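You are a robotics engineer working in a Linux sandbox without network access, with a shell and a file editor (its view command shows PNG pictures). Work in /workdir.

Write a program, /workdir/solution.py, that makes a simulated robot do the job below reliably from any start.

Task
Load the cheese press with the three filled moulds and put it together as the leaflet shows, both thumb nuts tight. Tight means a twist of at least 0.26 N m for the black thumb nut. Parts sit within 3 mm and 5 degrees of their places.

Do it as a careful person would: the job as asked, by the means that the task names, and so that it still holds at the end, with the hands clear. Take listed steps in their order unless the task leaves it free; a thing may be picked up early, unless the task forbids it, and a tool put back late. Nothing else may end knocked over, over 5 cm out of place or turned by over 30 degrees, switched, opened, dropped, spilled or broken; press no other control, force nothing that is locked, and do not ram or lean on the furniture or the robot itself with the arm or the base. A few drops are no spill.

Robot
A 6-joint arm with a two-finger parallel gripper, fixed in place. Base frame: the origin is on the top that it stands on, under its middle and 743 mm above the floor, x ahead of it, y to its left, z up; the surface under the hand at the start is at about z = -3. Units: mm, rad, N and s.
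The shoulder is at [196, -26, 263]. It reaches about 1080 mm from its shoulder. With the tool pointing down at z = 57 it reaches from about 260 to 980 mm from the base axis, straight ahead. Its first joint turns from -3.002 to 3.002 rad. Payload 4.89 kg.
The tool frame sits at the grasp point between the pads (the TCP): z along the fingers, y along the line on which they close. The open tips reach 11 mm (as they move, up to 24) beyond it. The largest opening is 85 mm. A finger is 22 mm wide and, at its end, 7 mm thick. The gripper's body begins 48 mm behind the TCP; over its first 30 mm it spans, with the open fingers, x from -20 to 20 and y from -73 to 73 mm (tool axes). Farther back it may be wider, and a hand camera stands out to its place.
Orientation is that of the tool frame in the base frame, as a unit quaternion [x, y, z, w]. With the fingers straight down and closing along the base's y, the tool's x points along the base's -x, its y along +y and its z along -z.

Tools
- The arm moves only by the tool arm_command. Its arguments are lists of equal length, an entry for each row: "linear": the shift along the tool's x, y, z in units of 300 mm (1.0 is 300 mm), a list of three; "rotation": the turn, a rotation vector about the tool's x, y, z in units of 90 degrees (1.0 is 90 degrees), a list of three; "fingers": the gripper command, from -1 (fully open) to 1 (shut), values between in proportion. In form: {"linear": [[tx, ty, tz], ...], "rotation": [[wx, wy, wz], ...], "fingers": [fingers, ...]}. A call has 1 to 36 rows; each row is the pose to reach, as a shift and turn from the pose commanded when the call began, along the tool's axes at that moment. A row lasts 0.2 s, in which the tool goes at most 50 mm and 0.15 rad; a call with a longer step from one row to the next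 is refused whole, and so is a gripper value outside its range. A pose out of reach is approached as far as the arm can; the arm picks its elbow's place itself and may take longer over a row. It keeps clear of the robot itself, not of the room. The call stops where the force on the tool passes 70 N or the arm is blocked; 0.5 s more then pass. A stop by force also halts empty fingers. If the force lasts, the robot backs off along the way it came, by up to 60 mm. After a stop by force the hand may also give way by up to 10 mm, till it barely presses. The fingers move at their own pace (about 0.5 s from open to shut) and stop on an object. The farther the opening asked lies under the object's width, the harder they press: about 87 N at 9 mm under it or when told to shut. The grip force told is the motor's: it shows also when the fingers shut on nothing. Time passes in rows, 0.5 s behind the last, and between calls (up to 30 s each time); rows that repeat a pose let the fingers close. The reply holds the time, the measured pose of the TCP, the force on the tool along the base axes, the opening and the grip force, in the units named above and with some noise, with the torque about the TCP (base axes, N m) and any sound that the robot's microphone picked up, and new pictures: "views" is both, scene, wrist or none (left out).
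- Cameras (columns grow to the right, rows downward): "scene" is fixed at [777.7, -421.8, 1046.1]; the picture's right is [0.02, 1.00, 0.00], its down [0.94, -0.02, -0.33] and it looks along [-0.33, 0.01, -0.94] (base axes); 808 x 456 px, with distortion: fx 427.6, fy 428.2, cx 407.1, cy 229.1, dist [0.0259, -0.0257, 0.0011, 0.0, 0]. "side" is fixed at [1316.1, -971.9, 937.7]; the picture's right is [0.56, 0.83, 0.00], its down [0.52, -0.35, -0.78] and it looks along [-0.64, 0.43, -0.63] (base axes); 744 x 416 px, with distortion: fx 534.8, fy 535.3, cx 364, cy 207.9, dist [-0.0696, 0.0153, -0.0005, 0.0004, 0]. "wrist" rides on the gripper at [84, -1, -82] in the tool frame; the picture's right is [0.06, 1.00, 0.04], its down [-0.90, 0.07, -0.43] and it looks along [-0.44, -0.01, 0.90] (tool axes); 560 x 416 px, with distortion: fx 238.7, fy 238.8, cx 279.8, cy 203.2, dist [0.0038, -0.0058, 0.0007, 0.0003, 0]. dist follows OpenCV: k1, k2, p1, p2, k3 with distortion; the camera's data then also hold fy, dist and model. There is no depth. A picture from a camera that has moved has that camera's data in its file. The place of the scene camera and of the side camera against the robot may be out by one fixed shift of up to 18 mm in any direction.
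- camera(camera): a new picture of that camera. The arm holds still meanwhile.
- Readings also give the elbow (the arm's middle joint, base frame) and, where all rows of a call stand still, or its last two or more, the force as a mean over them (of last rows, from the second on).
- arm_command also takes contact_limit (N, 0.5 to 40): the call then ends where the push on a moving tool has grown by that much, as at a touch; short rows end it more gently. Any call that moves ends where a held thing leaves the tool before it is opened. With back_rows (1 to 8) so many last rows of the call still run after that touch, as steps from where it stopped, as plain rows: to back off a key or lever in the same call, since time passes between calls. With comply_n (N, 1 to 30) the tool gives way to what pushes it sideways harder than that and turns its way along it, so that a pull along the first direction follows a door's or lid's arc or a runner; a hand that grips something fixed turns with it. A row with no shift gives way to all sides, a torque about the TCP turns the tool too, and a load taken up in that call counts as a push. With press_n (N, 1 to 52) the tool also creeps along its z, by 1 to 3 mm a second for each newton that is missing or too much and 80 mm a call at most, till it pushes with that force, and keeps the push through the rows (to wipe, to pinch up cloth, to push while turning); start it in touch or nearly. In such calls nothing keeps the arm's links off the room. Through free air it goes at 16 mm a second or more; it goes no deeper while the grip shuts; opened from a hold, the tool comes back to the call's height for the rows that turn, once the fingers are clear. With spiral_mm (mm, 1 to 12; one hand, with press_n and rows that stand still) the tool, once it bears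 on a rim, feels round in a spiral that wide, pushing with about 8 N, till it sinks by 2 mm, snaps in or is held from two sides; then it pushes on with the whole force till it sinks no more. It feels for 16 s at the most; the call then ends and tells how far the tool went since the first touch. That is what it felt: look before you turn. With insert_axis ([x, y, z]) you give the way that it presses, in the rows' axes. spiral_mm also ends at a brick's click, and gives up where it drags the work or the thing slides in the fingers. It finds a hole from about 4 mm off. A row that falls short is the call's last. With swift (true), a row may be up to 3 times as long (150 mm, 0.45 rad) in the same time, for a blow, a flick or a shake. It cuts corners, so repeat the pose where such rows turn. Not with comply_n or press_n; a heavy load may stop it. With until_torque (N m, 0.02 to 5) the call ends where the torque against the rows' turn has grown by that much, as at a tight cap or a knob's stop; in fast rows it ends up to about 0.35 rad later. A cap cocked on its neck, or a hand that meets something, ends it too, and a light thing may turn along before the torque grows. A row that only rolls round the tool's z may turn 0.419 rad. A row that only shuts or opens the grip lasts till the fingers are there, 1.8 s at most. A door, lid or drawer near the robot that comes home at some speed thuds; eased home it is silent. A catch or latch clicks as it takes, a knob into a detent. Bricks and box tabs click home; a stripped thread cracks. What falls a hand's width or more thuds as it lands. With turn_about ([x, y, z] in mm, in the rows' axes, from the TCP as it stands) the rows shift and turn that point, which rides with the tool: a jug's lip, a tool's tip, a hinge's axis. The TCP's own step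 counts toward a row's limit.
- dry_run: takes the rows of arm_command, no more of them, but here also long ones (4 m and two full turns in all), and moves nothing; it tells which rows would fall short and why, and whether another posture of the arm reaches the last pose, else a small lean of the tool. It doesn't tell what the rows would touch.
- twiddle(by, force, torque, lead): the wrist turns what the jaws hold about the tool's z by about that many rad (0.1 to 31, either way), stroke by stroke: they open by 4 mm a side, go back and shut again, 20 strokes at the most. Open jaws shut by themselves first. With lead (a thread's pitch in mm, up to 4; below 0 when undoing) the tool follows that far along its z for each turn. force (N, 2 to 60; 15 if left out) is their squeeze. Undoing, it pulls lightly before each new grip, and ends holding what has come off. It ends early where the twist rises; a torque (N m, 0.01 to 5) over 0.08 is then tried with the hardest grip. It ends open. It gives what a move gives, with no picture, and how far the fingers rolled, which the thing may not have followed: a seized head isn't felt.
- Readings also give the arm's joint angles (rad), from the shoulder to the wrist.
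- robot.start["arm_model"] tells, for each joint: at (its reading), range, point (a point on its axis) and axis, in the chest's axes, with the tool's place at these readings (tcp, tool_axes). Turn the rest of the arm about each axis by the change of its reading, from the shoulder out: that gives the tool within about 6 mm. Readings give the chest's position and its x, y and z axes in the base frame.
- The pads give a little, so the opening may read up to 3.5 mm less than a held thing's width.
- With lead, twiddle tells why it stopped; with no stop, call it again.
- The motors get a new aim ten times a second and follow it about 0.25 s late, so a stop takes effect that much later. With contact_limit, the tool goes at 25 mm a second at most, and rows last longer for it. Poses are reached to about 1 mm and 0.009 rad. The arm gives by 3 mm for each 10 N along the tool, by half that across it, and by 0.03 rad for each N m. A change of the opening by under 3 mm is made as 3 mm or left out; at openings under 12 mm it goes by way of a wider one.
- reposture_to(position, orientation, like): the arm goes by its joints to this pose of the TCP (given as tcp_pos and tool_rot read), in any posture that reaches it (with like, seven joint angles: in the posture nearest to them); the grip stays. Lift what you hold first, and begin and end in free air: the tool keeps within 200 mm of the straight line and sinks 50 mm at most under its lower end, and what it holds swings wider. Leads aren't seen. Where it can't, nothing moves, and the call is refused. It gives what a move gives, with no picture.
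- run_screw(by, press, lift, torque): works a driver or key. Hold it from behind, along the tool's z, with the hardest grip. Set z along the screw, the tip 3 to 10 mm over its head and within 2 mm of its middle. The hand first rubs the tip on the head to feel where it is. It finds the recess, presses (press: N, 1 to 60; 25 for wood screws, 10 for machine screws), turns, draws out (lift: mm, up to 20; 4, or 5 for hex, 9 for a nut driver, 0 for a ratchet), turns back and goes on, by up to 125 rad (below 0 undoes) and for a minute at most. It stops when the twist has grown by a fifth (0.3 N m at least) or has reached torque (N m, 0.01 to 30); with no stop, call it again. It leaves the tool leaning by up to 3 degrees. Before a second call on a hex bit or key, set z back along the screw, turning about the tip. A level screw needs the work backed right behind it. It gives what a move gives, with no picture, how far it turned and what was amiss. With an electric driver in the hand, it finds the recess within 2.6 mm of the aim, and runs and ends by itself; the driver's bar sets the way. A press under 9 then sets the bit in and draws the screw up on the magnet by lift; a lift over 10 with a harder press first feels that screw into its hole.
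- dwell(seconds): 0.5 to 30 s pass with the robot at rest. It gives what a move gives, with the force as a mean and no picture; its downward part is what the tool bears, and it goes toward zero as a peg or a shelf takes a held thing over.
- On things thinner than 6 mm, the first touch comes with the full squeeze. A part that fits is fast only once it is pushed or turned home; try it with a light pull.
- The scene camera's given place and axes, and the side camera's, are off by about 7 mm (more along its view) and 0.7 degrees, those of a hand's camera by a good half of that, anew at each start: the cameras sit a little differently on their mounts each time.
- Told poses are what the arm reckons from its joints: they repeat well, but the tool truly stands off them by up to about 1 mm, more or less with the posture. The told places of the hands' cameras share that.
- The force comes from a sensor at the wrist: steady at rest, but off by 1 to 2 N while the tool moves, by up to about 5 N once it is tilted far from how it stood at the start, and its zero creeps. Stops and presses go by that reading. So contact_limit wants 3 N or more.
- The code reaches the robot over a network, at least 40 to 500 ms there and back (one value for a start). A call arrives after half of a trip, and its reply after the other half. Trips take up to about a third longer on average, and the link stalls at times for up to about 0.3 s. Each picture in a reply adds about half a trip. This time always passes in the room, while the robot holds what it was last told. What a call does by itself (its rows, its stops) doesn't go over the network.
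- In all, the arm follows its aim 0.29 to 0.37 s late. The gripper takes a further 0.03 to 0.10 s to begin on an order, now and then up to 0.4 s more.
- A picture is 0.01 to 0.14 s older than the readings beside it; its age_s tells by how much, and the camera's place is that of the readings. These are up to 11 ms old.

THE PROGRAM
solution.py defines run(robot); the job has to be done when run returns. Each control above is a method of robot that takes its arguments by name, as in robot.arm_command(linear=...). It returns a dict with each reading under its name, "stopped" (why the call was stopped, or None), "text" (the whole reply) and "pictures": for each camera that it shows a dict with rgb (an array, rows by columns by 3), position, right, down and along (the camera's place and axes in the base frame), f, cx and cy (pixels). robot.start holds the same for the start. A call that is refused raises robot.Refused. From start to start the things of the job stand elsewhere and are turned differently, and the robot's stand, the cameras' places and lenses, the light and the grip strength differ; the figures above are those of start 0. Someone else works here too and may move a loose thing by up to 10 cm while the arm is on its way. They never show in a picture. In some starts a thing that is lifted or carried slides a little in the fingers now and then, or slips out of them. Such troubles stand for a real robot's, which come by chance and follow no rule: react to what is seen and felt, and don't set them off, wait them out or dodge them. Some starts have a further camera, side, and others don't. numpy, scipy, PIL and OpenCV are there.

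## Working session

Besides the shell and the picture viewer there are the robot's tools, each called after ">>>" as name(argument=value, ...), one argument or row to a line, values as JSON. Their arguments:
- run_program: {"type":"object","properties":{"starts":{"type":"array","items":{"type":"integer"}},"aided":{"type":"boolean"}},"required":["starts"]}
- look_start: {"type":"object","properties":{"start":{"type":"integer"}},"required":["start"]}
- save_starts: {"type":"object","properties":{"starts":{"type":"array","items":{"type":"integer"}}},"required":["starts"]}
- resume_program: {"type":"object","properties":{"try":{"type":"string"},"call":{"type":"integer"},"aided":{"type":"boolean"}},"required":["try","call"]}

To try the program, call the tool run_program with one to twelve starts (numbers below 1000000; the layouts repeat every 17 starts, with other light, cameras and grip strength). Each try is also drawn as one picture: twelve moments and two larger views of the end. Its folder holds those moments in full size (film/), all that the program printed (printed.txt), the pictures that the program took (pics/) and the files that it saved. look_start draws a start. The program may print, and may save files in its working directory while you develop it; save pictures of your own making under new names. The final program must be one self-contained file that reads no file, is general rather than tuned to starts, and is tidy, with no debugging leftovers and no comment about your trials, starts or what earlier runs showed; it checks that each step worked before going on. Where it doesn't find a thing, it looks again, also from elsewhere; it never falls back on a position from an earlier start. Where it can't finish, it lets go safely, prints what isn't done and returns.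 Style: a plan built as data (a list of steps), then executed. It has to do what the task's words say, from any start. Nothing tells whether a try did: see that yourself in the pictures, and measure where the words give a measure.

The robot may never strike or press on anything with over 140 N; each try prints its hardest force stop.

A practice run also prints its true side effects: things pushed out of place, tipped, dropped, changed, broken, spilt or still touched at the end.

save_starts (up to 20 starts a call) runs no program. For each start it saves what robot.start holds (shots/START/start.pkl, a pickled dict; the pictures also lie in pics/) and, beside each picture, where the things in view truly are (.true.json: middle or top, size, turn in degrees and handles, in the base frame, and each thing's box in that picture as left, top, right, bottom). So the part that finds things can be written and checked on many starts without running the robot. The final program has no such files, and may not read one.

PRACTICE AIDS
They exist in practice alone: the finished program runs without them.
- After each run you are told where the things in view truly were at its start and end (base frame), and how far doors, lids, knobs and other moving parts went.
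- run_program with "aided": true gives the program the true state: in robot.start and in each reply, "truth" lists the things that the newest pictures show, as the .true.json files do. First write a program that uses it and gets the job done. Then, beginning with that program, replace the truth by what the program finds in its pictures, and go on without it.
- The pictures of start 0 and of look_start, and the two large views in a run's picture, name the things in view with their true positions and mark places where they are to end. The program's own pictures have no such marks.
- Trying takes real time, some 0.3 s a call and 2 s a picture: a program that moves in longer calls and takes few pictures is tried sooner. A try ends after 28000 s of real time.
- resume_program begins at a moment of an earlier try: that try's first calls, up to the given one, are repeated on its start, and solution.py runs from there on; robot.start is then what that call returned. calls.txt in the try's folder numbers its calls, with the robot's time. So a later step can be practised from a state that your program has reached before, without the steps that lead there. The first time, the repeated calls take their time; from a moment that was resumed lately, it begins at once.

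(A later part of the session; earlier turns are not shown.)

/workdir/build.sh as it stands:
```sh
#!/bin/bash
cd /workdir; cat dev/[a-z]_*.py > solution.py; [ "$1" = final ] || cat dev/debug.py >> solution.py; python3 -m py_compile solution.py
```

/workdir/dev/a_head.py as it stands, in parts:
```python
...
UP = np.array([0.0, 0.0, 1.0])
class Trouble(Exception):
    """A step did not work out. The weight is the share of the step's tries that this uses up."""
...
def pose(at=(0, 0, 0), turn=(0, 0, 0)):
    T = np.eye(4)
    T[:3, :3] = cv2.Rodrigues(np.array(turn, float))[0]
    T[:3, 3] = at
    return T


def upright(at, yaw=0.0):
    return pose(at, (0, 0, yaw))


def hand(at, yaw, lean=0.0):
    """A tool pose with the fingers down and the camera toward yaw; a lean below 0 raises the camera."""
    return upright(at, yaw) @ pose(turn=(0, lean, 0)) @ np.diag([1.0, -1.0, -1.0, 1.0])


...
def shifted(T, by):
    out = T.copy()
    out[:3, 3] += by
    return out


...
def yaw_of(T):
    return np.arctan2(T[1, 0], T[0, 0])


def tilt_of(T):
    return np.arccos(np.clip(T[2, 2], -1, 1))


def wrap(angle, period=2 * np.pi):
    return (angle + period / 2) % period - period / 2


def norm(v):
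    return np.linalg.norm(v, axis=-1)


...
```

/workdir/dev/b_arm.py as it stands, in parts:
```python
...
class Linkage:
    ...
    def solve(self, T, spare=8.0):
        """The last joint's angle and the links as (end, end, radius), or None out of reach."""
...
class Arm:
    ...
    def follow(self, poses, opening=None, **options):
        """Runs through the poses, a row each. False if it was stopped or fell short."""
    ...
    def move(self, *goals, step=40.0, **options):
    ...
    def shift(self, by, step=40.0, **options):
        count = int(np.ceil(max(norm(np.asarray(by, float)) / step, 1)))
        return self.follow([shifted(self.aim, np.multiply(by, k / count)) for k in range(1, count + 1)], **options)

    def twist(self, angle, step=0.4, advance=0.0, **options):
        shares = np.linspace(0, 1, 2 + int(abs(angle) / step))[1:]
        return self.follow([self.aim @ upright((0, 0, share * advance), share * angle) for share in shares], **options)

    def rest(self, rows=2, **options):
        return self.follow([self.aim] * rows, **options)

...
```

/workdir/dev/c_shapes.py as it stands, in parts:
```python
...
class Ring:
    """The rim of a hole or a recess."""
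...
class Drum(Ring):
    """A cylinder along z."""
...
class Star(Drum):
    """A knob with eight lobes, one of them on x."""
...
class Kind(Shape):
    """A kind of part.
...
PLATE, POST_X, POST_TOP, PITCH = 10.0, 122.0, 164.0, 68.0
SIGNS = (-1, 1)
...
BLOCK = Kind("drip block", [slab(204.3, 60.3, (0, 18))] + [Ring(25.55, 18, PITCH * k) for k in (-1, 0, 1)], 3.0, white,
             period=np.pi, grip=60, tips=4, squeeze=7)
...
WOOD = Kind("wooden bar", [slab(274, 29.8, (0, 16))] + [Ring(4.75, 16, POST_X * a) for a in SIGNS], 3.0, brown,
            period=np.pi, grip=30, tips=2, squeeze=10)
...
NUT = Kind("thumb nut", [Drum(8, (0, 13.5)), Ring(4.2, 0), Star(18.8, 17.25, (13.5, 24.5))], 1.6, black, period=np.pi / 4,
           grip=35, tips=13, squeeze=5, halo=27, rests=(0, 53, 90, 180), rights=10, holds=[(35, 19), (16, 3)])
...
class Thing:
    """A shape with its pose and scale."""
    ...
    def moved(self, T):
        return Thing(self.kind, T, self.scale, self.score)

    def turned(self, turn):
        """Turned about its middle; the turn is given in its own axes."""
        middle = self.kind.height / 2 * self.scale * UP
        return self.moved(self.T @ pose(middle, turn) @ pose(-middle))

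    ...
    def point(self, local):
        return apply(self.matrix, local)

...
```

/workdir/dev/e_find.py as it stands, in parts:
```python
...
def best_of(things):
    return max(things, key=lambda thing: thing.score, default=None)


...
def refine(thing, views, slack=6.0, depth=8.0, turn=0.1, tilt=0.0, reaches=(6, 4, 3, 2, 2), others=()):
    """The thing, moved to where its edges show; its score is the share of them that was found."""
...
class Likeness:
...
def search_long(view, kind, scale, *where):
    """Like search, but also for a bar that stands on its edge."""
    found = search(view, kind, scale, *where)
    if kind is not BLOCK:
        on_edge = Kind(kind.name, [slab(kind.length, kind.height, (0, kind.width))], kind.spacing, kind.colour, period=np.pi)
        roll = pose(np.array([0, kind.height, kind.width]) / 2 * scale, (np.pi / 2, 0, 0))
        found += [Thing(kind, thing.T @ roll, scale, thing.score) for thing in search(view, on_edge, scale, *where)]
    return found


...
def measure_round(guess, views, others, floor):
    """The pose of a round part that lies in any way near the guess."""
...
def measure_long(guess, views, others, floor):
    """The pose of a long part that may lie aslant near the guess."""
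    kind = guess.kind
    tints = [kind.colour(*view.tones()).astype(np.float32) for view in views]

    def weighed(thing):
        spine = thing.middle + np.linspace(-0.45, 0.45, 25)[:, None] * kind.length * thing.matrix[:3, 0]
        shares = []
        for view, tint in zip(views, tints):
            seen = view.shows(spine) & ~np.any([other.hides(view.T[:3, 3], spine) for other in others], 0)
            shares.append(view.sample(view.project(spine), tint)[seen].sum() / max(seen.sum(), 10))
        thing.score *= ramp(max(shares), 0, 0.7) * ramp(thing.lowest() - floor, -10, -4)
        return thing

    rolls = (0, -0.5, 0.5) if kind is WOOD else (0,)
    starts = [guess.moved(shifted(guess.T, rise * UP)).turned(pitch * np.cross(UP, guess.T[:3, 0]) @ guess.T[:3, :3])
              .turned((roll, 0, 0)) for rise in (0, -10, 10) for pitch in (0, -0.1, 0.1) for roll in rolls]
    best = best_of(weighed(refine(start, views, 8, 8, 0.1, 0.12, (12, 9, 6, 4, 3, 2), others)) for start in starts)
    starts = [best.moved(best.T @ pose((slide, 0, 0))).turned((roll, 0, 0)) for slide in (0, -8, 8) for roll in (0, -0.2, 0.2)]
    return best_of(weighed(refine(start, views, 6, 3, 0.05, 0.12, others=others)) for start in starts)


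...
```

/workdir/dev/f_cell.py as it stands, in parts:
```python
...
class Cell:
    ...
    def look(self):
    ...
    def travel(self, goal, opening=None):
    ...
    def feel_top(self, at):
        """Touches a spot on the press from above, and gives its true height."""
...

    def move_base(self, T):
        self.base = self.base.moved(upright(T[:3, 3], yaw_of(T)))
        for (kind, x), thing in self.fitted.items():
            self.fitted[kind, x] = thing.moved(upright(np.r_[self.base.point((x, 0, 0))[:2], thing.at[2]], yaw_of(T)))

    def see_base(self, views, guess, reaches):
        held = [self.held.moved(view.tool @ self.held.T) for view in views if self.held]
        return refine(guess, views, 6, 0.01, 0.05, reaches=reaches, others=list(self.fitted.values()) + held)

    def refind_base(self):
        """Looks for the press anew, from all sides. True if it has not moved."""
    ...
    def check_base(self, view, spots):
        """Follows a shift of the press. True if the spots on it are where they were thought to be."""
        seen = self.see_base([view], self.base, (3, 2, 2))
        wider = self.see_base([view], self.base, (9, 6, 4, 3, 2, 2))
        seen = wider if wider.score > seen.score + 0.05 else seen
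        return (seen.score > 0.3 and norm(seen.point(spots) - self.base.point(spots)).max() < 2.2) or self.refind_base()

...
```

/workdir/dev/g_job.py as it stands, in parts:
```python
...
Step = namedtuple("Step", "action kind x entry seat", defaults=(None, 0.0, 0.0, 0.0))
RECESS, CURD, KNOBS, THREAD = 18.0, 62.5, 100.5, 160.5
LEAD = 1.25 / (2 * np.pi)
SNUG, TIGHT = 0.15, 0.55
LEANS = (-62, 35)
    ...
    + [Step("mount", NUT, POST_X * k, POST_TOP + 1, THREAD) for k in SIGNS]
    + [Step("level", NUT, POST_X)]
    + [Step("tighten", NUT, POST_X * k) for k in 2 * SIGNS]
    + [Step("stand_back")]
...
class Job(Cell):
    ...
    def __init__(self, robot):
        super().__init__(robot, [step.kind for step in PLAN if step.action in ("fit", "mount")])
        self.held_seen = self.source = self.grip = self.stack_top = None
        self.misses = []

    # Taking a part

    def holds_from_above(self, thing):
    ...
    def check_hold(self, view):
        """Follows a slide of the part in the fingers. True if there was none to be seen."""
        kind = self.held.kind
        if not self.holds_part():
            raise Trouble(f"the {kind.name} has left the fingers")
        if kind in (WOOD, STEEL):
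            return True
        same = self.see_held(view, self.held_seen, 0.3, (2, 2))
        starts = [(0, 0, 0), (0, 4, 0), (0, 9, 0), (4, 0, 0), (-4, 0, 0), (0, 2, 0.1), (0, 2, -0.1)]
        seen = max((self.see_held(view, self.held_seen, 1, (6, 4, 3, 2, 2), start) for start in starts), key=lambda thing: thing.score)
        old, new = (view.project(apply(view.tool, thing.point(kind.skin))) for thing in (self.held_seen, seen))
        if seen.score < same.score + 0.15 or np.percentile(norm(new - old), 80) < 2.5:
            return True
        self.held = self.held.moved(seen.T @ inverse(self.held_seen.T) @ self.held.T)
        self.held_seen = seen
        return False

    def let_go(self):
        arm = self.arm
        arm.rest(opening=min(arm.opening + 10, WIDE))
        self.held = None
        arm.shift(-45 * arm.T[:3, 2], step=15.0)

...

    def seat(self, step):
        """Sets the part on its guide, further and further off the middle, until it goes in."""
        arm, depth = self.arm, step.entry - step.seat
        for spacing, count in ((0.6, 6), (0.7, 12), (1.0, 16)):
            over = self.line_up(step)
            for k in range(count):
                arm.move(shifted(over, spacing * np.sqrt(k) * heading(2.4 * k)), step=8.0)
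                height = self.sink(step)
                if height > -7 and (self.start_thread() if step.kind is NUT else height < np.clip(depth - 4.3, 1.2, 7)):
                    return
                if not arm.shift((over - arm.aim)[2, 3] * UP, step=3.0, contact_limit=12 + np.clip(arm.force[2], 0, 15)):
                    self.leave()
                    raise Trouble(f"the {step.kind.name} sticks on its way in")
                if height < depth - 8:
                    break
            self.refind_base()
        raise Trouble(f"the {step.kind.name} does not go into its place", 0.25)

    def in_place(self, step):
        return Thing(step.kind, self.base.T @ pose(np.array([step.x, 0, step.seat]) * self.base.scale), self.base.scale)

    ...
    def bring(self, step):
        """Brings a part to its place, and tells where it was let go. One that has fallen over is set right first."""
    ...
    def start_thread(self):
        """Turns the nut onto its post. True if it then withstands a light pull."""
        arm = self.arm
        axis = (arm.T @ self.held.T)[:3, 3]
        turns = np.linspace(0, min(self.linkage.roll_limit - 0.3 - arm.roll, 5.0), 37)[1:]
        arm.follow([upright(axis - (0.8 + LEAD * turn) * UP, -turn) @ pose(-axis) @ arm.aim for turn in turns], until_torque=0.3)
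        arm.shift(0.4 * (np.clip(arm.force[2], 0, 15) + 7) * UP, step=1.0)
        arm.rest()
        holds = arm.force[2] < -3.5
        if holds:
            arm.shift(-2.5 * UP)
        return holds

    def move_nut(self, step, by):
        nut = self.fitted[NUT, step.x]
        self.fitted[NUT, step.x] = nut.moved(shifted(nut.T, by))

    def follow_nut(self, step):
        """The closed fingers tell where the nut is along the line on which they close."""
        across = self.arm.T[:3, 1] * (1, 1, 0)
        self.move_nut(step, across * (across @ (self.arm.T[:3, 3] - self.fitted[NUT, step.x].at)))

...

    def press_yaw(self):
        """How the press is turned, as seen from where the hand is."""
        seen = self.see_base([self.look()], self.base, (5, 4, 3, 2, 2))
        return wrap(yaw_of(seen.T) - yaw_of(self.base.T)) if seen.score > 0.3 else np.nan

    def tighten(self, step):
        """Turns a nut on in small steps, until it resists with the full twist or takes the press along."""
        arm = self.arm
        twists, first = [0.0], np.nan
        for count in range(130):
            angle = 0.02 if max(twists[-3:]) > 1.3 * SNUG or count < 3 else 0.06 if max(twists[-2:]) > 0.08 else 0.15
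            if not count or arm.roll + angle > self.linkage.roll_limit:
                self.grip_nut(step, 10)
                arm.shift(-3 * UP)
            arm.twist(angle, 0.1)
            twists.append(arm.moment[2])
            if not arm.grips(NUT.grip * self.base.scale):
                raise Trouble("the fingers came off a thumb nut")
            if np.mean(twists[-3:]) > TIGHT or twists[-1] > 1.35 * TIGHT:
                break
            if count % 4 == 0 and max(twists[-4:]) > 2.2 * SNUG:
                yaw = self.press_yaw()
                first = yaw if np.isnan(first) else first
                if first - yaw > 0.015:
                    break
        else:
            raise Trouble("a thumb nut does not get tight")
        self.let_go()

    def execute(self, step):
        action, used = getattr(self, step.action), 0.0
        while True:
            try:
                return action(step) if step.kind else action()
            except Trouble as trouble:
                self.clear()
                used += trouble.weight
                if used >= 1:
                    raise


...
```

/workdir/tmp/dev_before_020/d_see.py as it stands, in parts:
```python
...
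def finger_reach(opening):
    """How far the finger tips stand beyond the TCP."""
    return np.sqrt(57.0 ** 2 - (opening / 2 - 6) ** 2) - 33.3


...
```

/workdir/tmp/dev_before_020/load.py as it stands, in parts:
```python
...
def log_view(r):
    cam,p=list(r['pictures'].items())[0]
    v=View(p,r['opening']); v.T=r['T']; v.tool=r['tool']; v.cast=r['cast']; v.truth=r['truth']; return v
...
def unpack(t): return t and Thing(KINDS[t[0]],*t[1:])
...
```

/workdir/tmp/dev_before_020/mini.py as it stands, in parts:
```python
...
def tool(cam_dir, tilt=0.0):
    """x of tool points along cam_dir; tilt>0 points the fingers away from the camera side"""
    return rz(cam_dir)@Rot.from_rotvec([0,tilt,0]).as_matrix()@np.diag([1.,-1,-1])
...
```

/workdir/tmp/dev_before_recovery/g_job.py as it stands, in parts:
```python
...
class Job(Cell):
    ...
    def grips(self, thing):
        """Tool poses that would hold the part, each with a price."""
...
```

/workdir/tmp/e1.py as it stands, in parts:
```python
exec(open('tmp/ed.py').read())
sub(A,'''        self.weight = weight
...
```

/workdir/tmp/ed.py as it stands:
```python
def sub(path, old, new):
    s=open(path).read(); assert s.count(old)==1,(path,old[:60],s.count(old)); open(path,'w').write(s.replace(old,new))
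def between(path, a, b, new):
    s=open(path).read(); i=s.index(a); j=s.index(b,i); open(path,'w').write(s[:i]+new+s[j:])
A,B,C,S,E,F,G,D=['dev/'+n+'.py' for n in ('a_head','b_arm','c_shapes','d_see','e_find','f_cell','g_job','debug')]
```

```bash
cd /workdir && cat dev/load.py; grep -H "inspect .*thumb nut.*-> thumb" runs/01[89]_*/dbg.txt | sed 's/runs.//; s/.dbg.txt//; s/inspect.*->//' | cut -c1-150 | awk 'NR%2==0' | head -24
```

```text
import pickle,glob,json,sys,time,os
for f in sorted(glob.glob('/workdir/dev/[a-z]_*.py')): exec(compile(open(f).read(),f,'exec'))
def reading_pose(r): return pose(r['tcp_pos'],Rotation.from_quat(r['tool_rot']).as_rotvec())
def wrist_views(L):
    V=[]
    for r in L:
        if 'wrist' in r['pictures']:
            v=View(r['pictures']['wrist'],r['opening']); v.tool=reading_pose(r); v.tag=r['tag']; v.truth=r.get('truth'); V.append(v)
    return V
def draw(m,k=3,size=None):
    im=cv2.resize(np.clip(m.view.rgb,0,255).astype(np.uint8),None,fx=k,fy=k,interpolation=cv2.INTER_CUBIC)
    for p,n,o,w in zip(m.pixels,m.normals,m.offset,m.weight):
        a=tuple(np.int32(np.round((p+.5)*k-.5))); b=tuple(np.int32(np.round((p+n*o+.5)*k-.5)))
        cv2.line(im,a,b,(255,255,0),1); cv2.circle(im,a,1,(255,0,255) if w>.4 else (0,255,255),-1)
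    if size and len(m.pixels):
        c=(m.pixels.min(0)+m.pixels.max(0))/2*k; h=(np.ptp(m.pixels,axis=0).max()/2+10)*k
        f=size/(2*h); im=cv2.warpAffine(im,np.array([[f,0,-f*(c[0]-h)],[0,f,-f*(c[1]-h)]]),(size,size),flags=cv2.INTER_AREA)
    elif size: im=cv2.resize(im,(size,size))
    return im
def sheet(ims,nc,name='tmp/o.png'):
    ims=list(ims)
    while len(ims)%nc: ims.append(ims[0]*0)
    cv2.imwrite(name,np.vstack([np.hstack(ims[i:i+nc]) for i in range(0,len(ims),nc)])[...,::-1])
def log_view(r):
    cam,p=list(r['pictures'].items())[0]
    v=View(p,r['opening']); v.T=r['T']; v.tool=r['tool']; v.cast=r['cast']; v.truth=r['truth']; return v
KINDS={k.name:k for k in (BASE,BLOCK,MOULD,FOLLOWER,WOOD,SPRING,STEEL,NUT,LEAFLET)}
def unpack(t): return t and Thing(KINDS[t[0]],*t[1:])
def kind_of(name): return next((k for w,k in (('nut',NUT),('spring',SPRING),('follower',FOLLOWER),('mould',MOULD),('steel top',STEEL),('wooden',WOOD),('block',BLOCK)) if w in name),None)
def crop(v,c,r,size):
    p=v.project(c); h=r*v.focal[0]/(apply(inverse(v.T),c)[2]); f=size/(2*h)
    M=np.array([[f,0,-f*(p[0]-h)],[0,f,-f*(p[1]-h)]])
    return cv2.warpAffine(np.clip(v.rgb,0,255).astype(np.uint8),M,(size,size),flags=cv2.INTER_CUBIC),M
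019_start10:[590 1025s]  thumb nut [495.8 -69.7  30.1] yaw -165.6 tilt 179.1 sc 0.88 TRUE off [-0.2  0.5  2.7] [('tilt', 180)]
019_start10:[653 1155s]  thumb nut [ 507.6 -564.6    5. ] yaw -134.0 tilt 50.7 sc 0.62 TRUE off [ 0.7 -0.2  1.3] [('tilt', 53)]
019_start11:[411 722s]  thumb nut [1004.1   48.2    2.5] yaw -18.5 tilt 0.6 sc 0.79 TRUE off [0.2 0.1 0.2] [('tilt', 0)]
019_start11:[427 759s]  thumb nut [863.9  87.2  21.8] yaw -174.4 tilt 89.1 sc 0.58 TRUE off [-0.1 -1.1  2. ] [('tilt', 90)]
019_start11:[511 933s]  thumb nut [933.5 -14.1  35. ] yaw -33.2 tilt 151.9 sc 0.73 TRUE off [-0.9  0.   2.8] [('tilt', 150)]
019_start11:[550 1017s]  thumb nut [ 500.9 -319.4   18.2] yaw -92.5 tilt 93.2 sc 0.55 TRUE off [ 0.2 -0.2  1.5] [('tilt', 90)]
019_start3:[437 874s]  thumb nut [ 840.7 -156.3   15.2] yaw 125.9 tilt 51.7 sc 0.64 TRUE off [-0.3  1.   0.3] [('tilt', 53)]
019_start3:[520 1053s]  thumb nut [742.3 115.3  -1.2] yaw -17.8 tilt 0.4 sc 0.64 TRUE off [ 0.3  1.2 -0.1] [('tilt', 0)]
019_start5:[544 1029s]  thumb nut [734.8  41.7  -5. ] yaw 88.1 tilt 30.1 sc 0.45 TRUE off [ 3.9 -2.1 -3.8] [('tilt', 53)]
019_start6:[418 797s]  thumb nut [ 575.5 -461.5   15.2] yaw -81.2 tilt 179.1 sc 0.72 TRUE off [-0.7 -0.3  0.6] [('tilt', 180)]
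019_start6:[484 952s]  thumb nut [ 414.6 -131.7   15.9] yaw -1.1 tilt 89.2 sc 0.62 TRUE off [-0.6  0.8  1.1] [('tilt', 90)]
019_start6:[514 1026s]  thumb nut [ 414.5 -131.8   15.9] yaw -0.6 tilt 89.5 sc 0.63 TRUE off [-0.6  0.7  1. ] [('tilt', 90)]
019_start6:[562 1132s]  thumb nut [ 599.3 -481.6   15.2] yaw 6.1 tilt 179.0 sc 0.76 TRUE off [-0.7 -0.4  0.6] [('tilt', 180)]
019_start6:[600 1212s]  thumb nut [ 569.3 -445.8  -15.9] yaw -66.4 tilt 14.9 sc 0.37 TRUE off [ -1.5  -0.6 -11.8] [('tilt', 90)]
019_start6:[656 1324s]  thumb nut [ 434.7 -240.4   -1.5] yaw 17.9 tilt 0.9 sc 0.72 TRUE off [-0.3 -0.3  0.1] [('tilt', 0)]
019_start6:[707 1461s]  thumb nut [ 448.2 -423.3  140.9] yaw 160.5 tilt 0.8 sc 0.63 TRUE off [ 0.  -0.4 -0.5] [('tilt', 0)]
```

```bash
cd /workdir && cat > tmp/nutfit.py <<'E'
exec(open('dev/load.py').read())
import re
cases={'019_start10':[590,653],'019_start11':[411,427,511,550],'019_start6':[418,484,562,656],'019_start3':[437]}
shapes=[(13.5,24.5,8),(15.1,26.1,8),(14.3,26.1,8),(13.5,26.1,8),(16,26.1,8),(14,26,8.5),(15.1,26.1,8.5),(14,26,9)]
R=[]
for run,ns in cases.items():
    L=pickle.load(open(f'runs/{run}/log.pkl','rb')); T=open(f'runs/{run}/dbg.txt').read()
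    for n in ns:
        rs=[r for r in L if n-7<=r['n']<=n]; V=[log_view(r) for r in rs]; base=unpack(rs[0]['base'])
        tr=min((t for r in rs for t in r['truth'] if 'nut' in t['name']),key=lambda t:norm(np.mean([v.tool[:2,3] for v in V],0)-t['centre'][:2]))
        g=Thing(NUT,upright(np.array(tr['centre'])-12*UP),base.scale); th=measure_round(g,V,[base],base.at[2]); row=[]
        for a,b,r in shapes:
            K=Kind('n',[Drum(r,(0,a)),Ring(4.2,0),Star(18.8,17.25,(a,b))],1.6,black,period=np.pi/4)
            t=Thing(K,th.T@pose((0,0,(24.5-b)*base.scale/2)),base.scale); t=refine(t,V,3,3,.2,.2,(4,3,3,2,2),[base]); row.append((t.score,norm(t.middle-tr['centre']),abs(np.degrees(tilt_of(t.T))-tr['tilt'])))
        R.append(row); print(run,n,tr['tilt'],np.round(row,2)[:,0],flush=True)
print(np.mean(R,0).round(2).T)
E
python3 tmp/nutfit.py
```

```text
019_start10 590 180 [0.64 0.61 0.59 0.57 0.62 0.61 0.6  0.6 ]
019_start10 653 53 [0.63 0.61 0.61 0.59 0.63 0.61 0.6  0.59]
019_start11 411 0 [0.76 0.76 0.72 0.67 0.78 0.71 0.76 0.71]
019_start11 427 90 [0.51 0.51 0.49 0.48 0.5  0.49 0.51 0.47]
019_start11 511 150 [0.53 0.51 0.49 0.46 0.5  0.48 0.48 0.47]
019_start11 550 90 [0.49 0.49 0.53 0.52 0.46 0.55 0.51 0.54]
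019_start6 418 180 [0.47 0.44 0.44 0.44 0.43 0.46 0.45 0.45]
019_start6 484 90 [0.6  0.54 0.58 0.56 0.53 0.59 0.55 0.56]
019_start6 562 180 [0.52 0.48 0.48 0.48 0.47 0.5  0.49 0.5 ]
019_start6 656 0 [0.66 0.66 0.59 0.57 0.68 0.59 0.66 0.58]
019_start3 437 53 [0.57 0.55 0.57 0.55 0.54 0.57 0.54 0.54]
[[0.58 0.56 0.55 0.54 0.56 0.56 0.56 0.55]
 [1.47 1.8  1.61 1.55 1.99 1.49 1.71 1.39]
 [1.25 1.19 2.07 2.6  1.87 2.08 1.06 1.83]]
```

```bash
cd /workdir && cp -r dev tmp/dev_before_022 && python3 - <<'E'
exec(open('tmp/ed.py').read())
sub(E,'''    """Like search, but also for a bar that stands on its edge."""''','''    """Like search, but also for the wooden bar standing on its edge."""''')
sub(E,"    if kind is not BLOCK:\n        on_edge","    if kind is WOOD:\n        on_edge")
sub(E,'''    return best_of(weighed(refine(start, views, 6, 3, 0.05, 0.12, others=others)) for start in starts)
''','''    best = best_of(weighed(refine(start, views, 6, 3, 0.05, 0.12, others=others)) for start in starts)
    return best.turned((np.pi, 0, 0)) if best.T[2, 2] < 0 else best
''')
sub(G,"starts = [(0, 0, 0), (0, 4, 0), (0, 9, 0), (4, 0, 0), (-4, 0, 0), (0, 2, 0.1), (0, 2, -0.1)]",
 "starts = [(0, z, 0) for z in (0, 4, 9, 15, 22)] + [(4, 0, 0), (-4, 0, 0), (0, 2, 0.1), (0, 2, -0.1)]")
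sub(G,'''    + [Step("level", NUT, POST_X)]
    + [Step("tighten", NUT, POST_X * k) for k in 2 * SIGNS]''','''    + [Step("tighten", NUT, POST_X * k) for k in (1, -1, 1)]''')
sub(G,"LEAD = 1.25 / (2 * np.pi)\nSNUG, TIGHT = 0.15, 0.55","LEAD, NUT_CAP = 1.25 / (2 * np.pi), 26.15\nSNUG, FIRM, TIGHT = 0.15, 0.4, 0.55\nNUT_GRIP_FORCE = 38.0")
sub(G,'''        self.misses = []

    # Taking''','''        self.misses = []
        self.nut_squeeze = NUT.squeeze

    # Taking''')
sub(G,'''                    return
                if not arm.shift((over''','''                    return
                if 3 < height - depth < 25:
                    over = shifted(over, (height - depth + 3) * UP)
                    self.note_slide(height - depth)
                if not arm.shift((over''')
sub(G,'''    def seat(self, step):''','''    def note_slide(self, length):
        """A part that touches before it reaches its guide hangs that much lower in the fingers."""
        down = -length * self.base.scale * UP @ self.arm.T[:3, :3]
        self.held, self.held_seen = (thing.moved(shifted(thing.T, down)) for thing in (self.held, self.held_seen))

    def seat(self, step):''')
between(G,"        arm.shift(0.4 * (np.clip(arm.force[2], 0, 15) + 7)","    def move_nut",'''        height = arm.T[2, 3]
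        for _ in range(12):
            arm.follow([shifted(arm.aim, 1.5 * UP)] * 3)
            if arm.T[2, 3] > height + 2.5:
                break
            if arm.force[2] < -3.2:
                return arm.shift(-2 * UP)
        return False

''')
between(G,"    def move_nut","    def press_yaw",'''    def follow_nut(self, step, turn=0.0):
        """The closed fingers tell how a nut is turned, and where it is along the line on which they close."""
        nut, T = self.fitted[NUT, step.x], self.arm.T
        across = T[:3, 1] * (1, 1, 0)
        at = nut.at + across * (across @ (T[:3, 3] - nut.at)) - LEAD * turn * UP
        self.fitted[NUT, step.x] = nut.moved(upright(at, yaw_of(T)))

    def wound_back(self, nut):
        """The tool pose on a nut's flats that leaves the wrist the longest stroke."""
        T = hand(nut.point((NUT.tips - 2) * UP) + finger_reach(NUT.grip * nut.scale) * UP, yaw_of(nut.T))
        back = self.linkage.solve(T, 0)[0] + self.linkage.roll_limit - 0.05
        return T @ upright((0, 0, 0), -(back // NUT.period) * NUT.period)

    def grip_nut(self, step):
        """Takes a nut on its post anew. A harder grip than this one sets the press shaking."""
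        arm, width = self.arm, NUT.grip * self.base.scale
        T = self.wound_back(self.fitted[NUT, step.x])
        if norm((T - arm.T)[:3, 3]) > 20:
            for _ in range(3):
                self.travel(shifted(T, 45 * UP), width + 12)
                if self.check_base(self.look(), [(step.x, 0, 0)]):
                    break
                T = self.wound_back(self.fitted[NUT, step.x])
            else:
                raise Trouble("the press does not keep still")
            if not arm.move(T, step=5.0, contact_limit=8):
                self.let_go()
                self.refind_base()
                raise Trouble("the fingers do not get around a thumb nut")
        else:
            arm.rest(1, opening=width + 12)
            back = self.linkage.solve(T, 0)[0] - arm.roll
            arm.move(T @ upright((0, 0, 0), -back))
            arm.twist(back)
        arm.rest(1, opening=width - self.nut_squeeze)
        if not arm.grips(width):
            raise Trouble("the fingers did not close on a thumb nut")
        self.nut_squeeze = np.clip(self.nut_squeeze * NUT_GRIP_FORCE / arm.reply["gripper_force"], 2, 10)
        self.follow_nut(step)

    def screw(self, step, length):
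        """Runs a nut down by the length, in strokes, or until it comes to bear."""
        arm, angle = self.arm, length / LEAD
        while angle > 0.3:
            self.grip_nut(step)
            before = arm.roll
            stroke = min(angle, self.linkage.roll_limit - 0.05 - before)
            free = arm.twist(stroke, advance=LEAD * stroke, until_torque=SNUG)
            self.follow_nut(step, arm.roll - before)
            angle = (angle - stroke) * free

    def run_down(self, step):
        """Runs a nut down to just over the steel bar: one nut alone would tip the bars."""
        for spare in (3.0, 0.6, 0.6, 0.6, 0.6):
            self.screw(step, self.fitted[NUT, step.x].at[2] - self.stack_top - spare)
            self.let_go()
            nut = self.fitted[NUT, step.x]
            cap = nut.point(NUT_CAP * UP)
            nut = self.fitted[NUT, step.x] = nut.moved(shifted(nut.T, (self.feel_top(cap) - cap[2]) * UP))
            gaps = [thing.at[2] - self.stack_top for thing in self.fitted.values() if thing.kind is NUT]
            if nut.at[2] - self.stack_top < 1.1 - 6 * min(*gaps, 0):
                return
        raise Trouble("a thumb nut does not run down its post", 0.5)

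    def mount(self, step):
        """Starts a nut on its post and runs it down."""
        nut = self.bring(step)
        height = min(nut.at[2], self.in_place(step).at[2])
        self.fitted[NUT, step.x] = nut.moved(upright(np.r_[nut.at[:2], height], yaw_of(nut.T)))
        try:
            self.run_down(step)
        except Trouble:
            self.stray = self.fitted.pop((NUT, step.x)).at
            raise

''')
between(G,"    def tighten","    def execute",'''    def tighten(self, step):
        """Turns a nut on in small steps until it resists with the full twist, pressing down to keep the press still."""
        arm = self.arm
        twists, yaws, stroke_end = [0.0], [], -np.inf
        for count in range(200):
            angle = 0.02 if max(twists[-3:]) > 1.3 * SNUG or count < 3 else 0.06 if max(twists[-2:]) > 0.08 else 0.15
            if arm.roll + angle > stroke_end:
                self.grip_nut(step)
                arm.shift(-4.5 * UP)
                stroke_end, yaws, angle = self.linkage.roll_limit, [], 0.02
            arm.twist(angle, advance=LEAD * angle)
            if not arm.grips(NUT.grip * self.base.scale):
                raise Trouble("the fingers came off a thumb nut")
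            self.follow_nut(step, angle)
            twists.append(arm.moment[2])
            if np.mean(twists[-3:]) > TIGHT or (twists[-1] > 1.35 * TIGHT and np.mean(twists[-2:]) > FIRM):
                return self.let_go()
            if count % 4 == 0 and max(twists[-4:]) > SNUG:
                yaws += self.press_yaw()
                if len(yaws) > 1 and np.median(yaws[:-1][-5:]) - yaws[-1] > 0.02:
                    if np.mean(twists[-4:]) > FIRM:
                        return self.let_go()
                    if arm.force[2] > 30 or yaws[0] - yaws[-1] > 0.2:
                        raise Trouble("the press turns along with a thumb nut", 1)
                    arm.shift(-4 * UP)
        raise Trouble("a thumb nut does not get tight", 0.5)

''')
sub(G,'''        """How the press is turned, as seen from where the hand is."""''','''        """How the press is turned, as seen from where the hand is: a list, which is empty if it does not show."""''')
sub(G,"return wrap(yaw_of(seen.T) - yaw_of(self.base.T)) if seen.score > 0.3 else np.nan","return [wrap(yaw_of(seen.T) - yaw_of(self.base.T))] if seen.score > 0.3 else []")
E
grep -n "def press_yaw" -A5 dev/g_job.py
```

```text
569:    def press_yaw(self):
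570-        """How the press is turned, as seen from where the hand is: a list, which is empty if it does not show."""
571-        seen = self.see_base([self.look()], self.base, (5, 4, 3, 2, 2))
572-        return [wrap(yaw_of(seen.T) - yaw_of(self.base.T))] if seen.score > 0.3 else []
573-
574-    def tighten(self, step):
```

```bash
cd /workdir && python3 - <<'E'
exec(open('tmp/ed.py').read())
sub(G,'"""Takes a nut on its post anew. A harder grip than this one sets the press shaking."""','"""Takes a nut on its post anew, with a moderate grip."""')
between(F,"    def move_base(self, T):","    def see_base",'''    def move_base(self, T):
        turn = yaw_of(T) - yaw_of(self.base.T)
        self.base = self.base.moved(upright(T[:3, 3], yaw_of(T)))
        for (kind, x), thing in self.fitted.items():
            at = np.r_[self.base.point((x, 0, 0))[:2], thing.at[2]]
            self.fitted[kind, x] = thing.moved(upright(at, yaw_of(thing.T) + turn))

''')
sub(G,"- LEAD * turn * UP\n        self.fitted","- LEAD * nut.scale * turn * UP\n        self.fitted")
sub(G,"height], yaw_of(nut.T)))","height], yaw_of(self.arm.T)))")
between(G,"    def screw(","    def mount(",'''    def screw(self, step, length):
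        """Runs a nut down by the length, in strokes. False if it came to bear before."""
        arm, angle = self.arm, length / LEAD / self.base.scale
        while angle > 0.3:
            self.grip_nut(step)
            before = arm.roll
            stroke = min(angle, self.linkage.roll_limit - 0.05 - before)
            free = arm.twist(stroke, advance=LEAD * stroke, until_torque=SNUG)
            self.follow_nut(step, arm.roll - before)
            if not free:
                return False
            angle -= stroke
        return True

    def run_down(self, step):
        """Runs a nut down to just over the steel bar: one nut alone would tip the bars."""
        for spare in (3.0, 0.6, 0.6, 0.6):
            free = self.screw(step, self.fitted[NUT, step.x].at[2] - self.stack_top - spare)
            self.let_go()
            nut = self.fitted[NUT, step.x]
            cap = nut.point(NUT_CAP * UP)
            nut = self.fitted[NUT, step.x] = nut.moved(shifted(nut.T, (self.feel_top(cap) - cap[2]) * UP))
            if nut.at[2] - self.stack_top < (1.1 if free else 4):
                return
        raise Trouble("a thumb nut does not run down its post", 0.5)

''')
between(G,"    def press_yaw","    def execute",'''    def press_yaw(self):
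        """How far the press is turned from where it was; half a turn back if it does not show there."""
        seen = self.see_base([self.look()], self.base, (6, 4, 3, 2, 2))
        return wrap(yaw_of(seen.T) - yaw_of(self.base.T)) if seen.score > 0.25 else -np.pi

    def tighten(self, step):
        """Turns a nut on in small steps until it resists with the full twist, pressing down to keep the press still."""
        arm = self.arm
        twists, yaws, push, stroke_end = [0.0], [], 4.0, -np.inf
        for count in range(200):
            angle = 0.02 if max(twists[-3:]) > 1.3 * SNUG or count < 3 else 0.06 if max(twists[-2:]) > 0.08 else 0.15
            if arm.roll + angle > stroke_end:
                self.grip_nut(step)
                arm.shift(-push * UP)
                stroke_end, yaws = self.linkage.roll_limit, []
            arm.twist(angle, advance=LEAD * angle)
            if not arm.grips(NUT.grip * self.base.scale):
                raise Trouble("the fingers came off a thumb nut")
            self.follow_nut(step, angle)
            twists.append(arm.moment[2])
            if count % 4 == 0 and max(twists[-4:]) > SNUG:
                yaws.append(self.press_yaw())
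            slips = len(yaws) > 1 and max(yaws) - yaws[-1] > 0.03
            if np.mean(twists[-3:]) > (FIRM if slips else TIGHT) or twists[-1] > 1.5 * TIGHT:
                return self.let_go()
            if slips and push > 10:
                raise Trouble("the press turns along with a thumb nut", 0.5)
            if slips:
                arm.shift(-4 * UP)
                push, yaws = push + 4, []
        raise Trouble("a thumb nut does not get tight", 0.5)

''')
E
./build.sh
```

```text
(no output)
```

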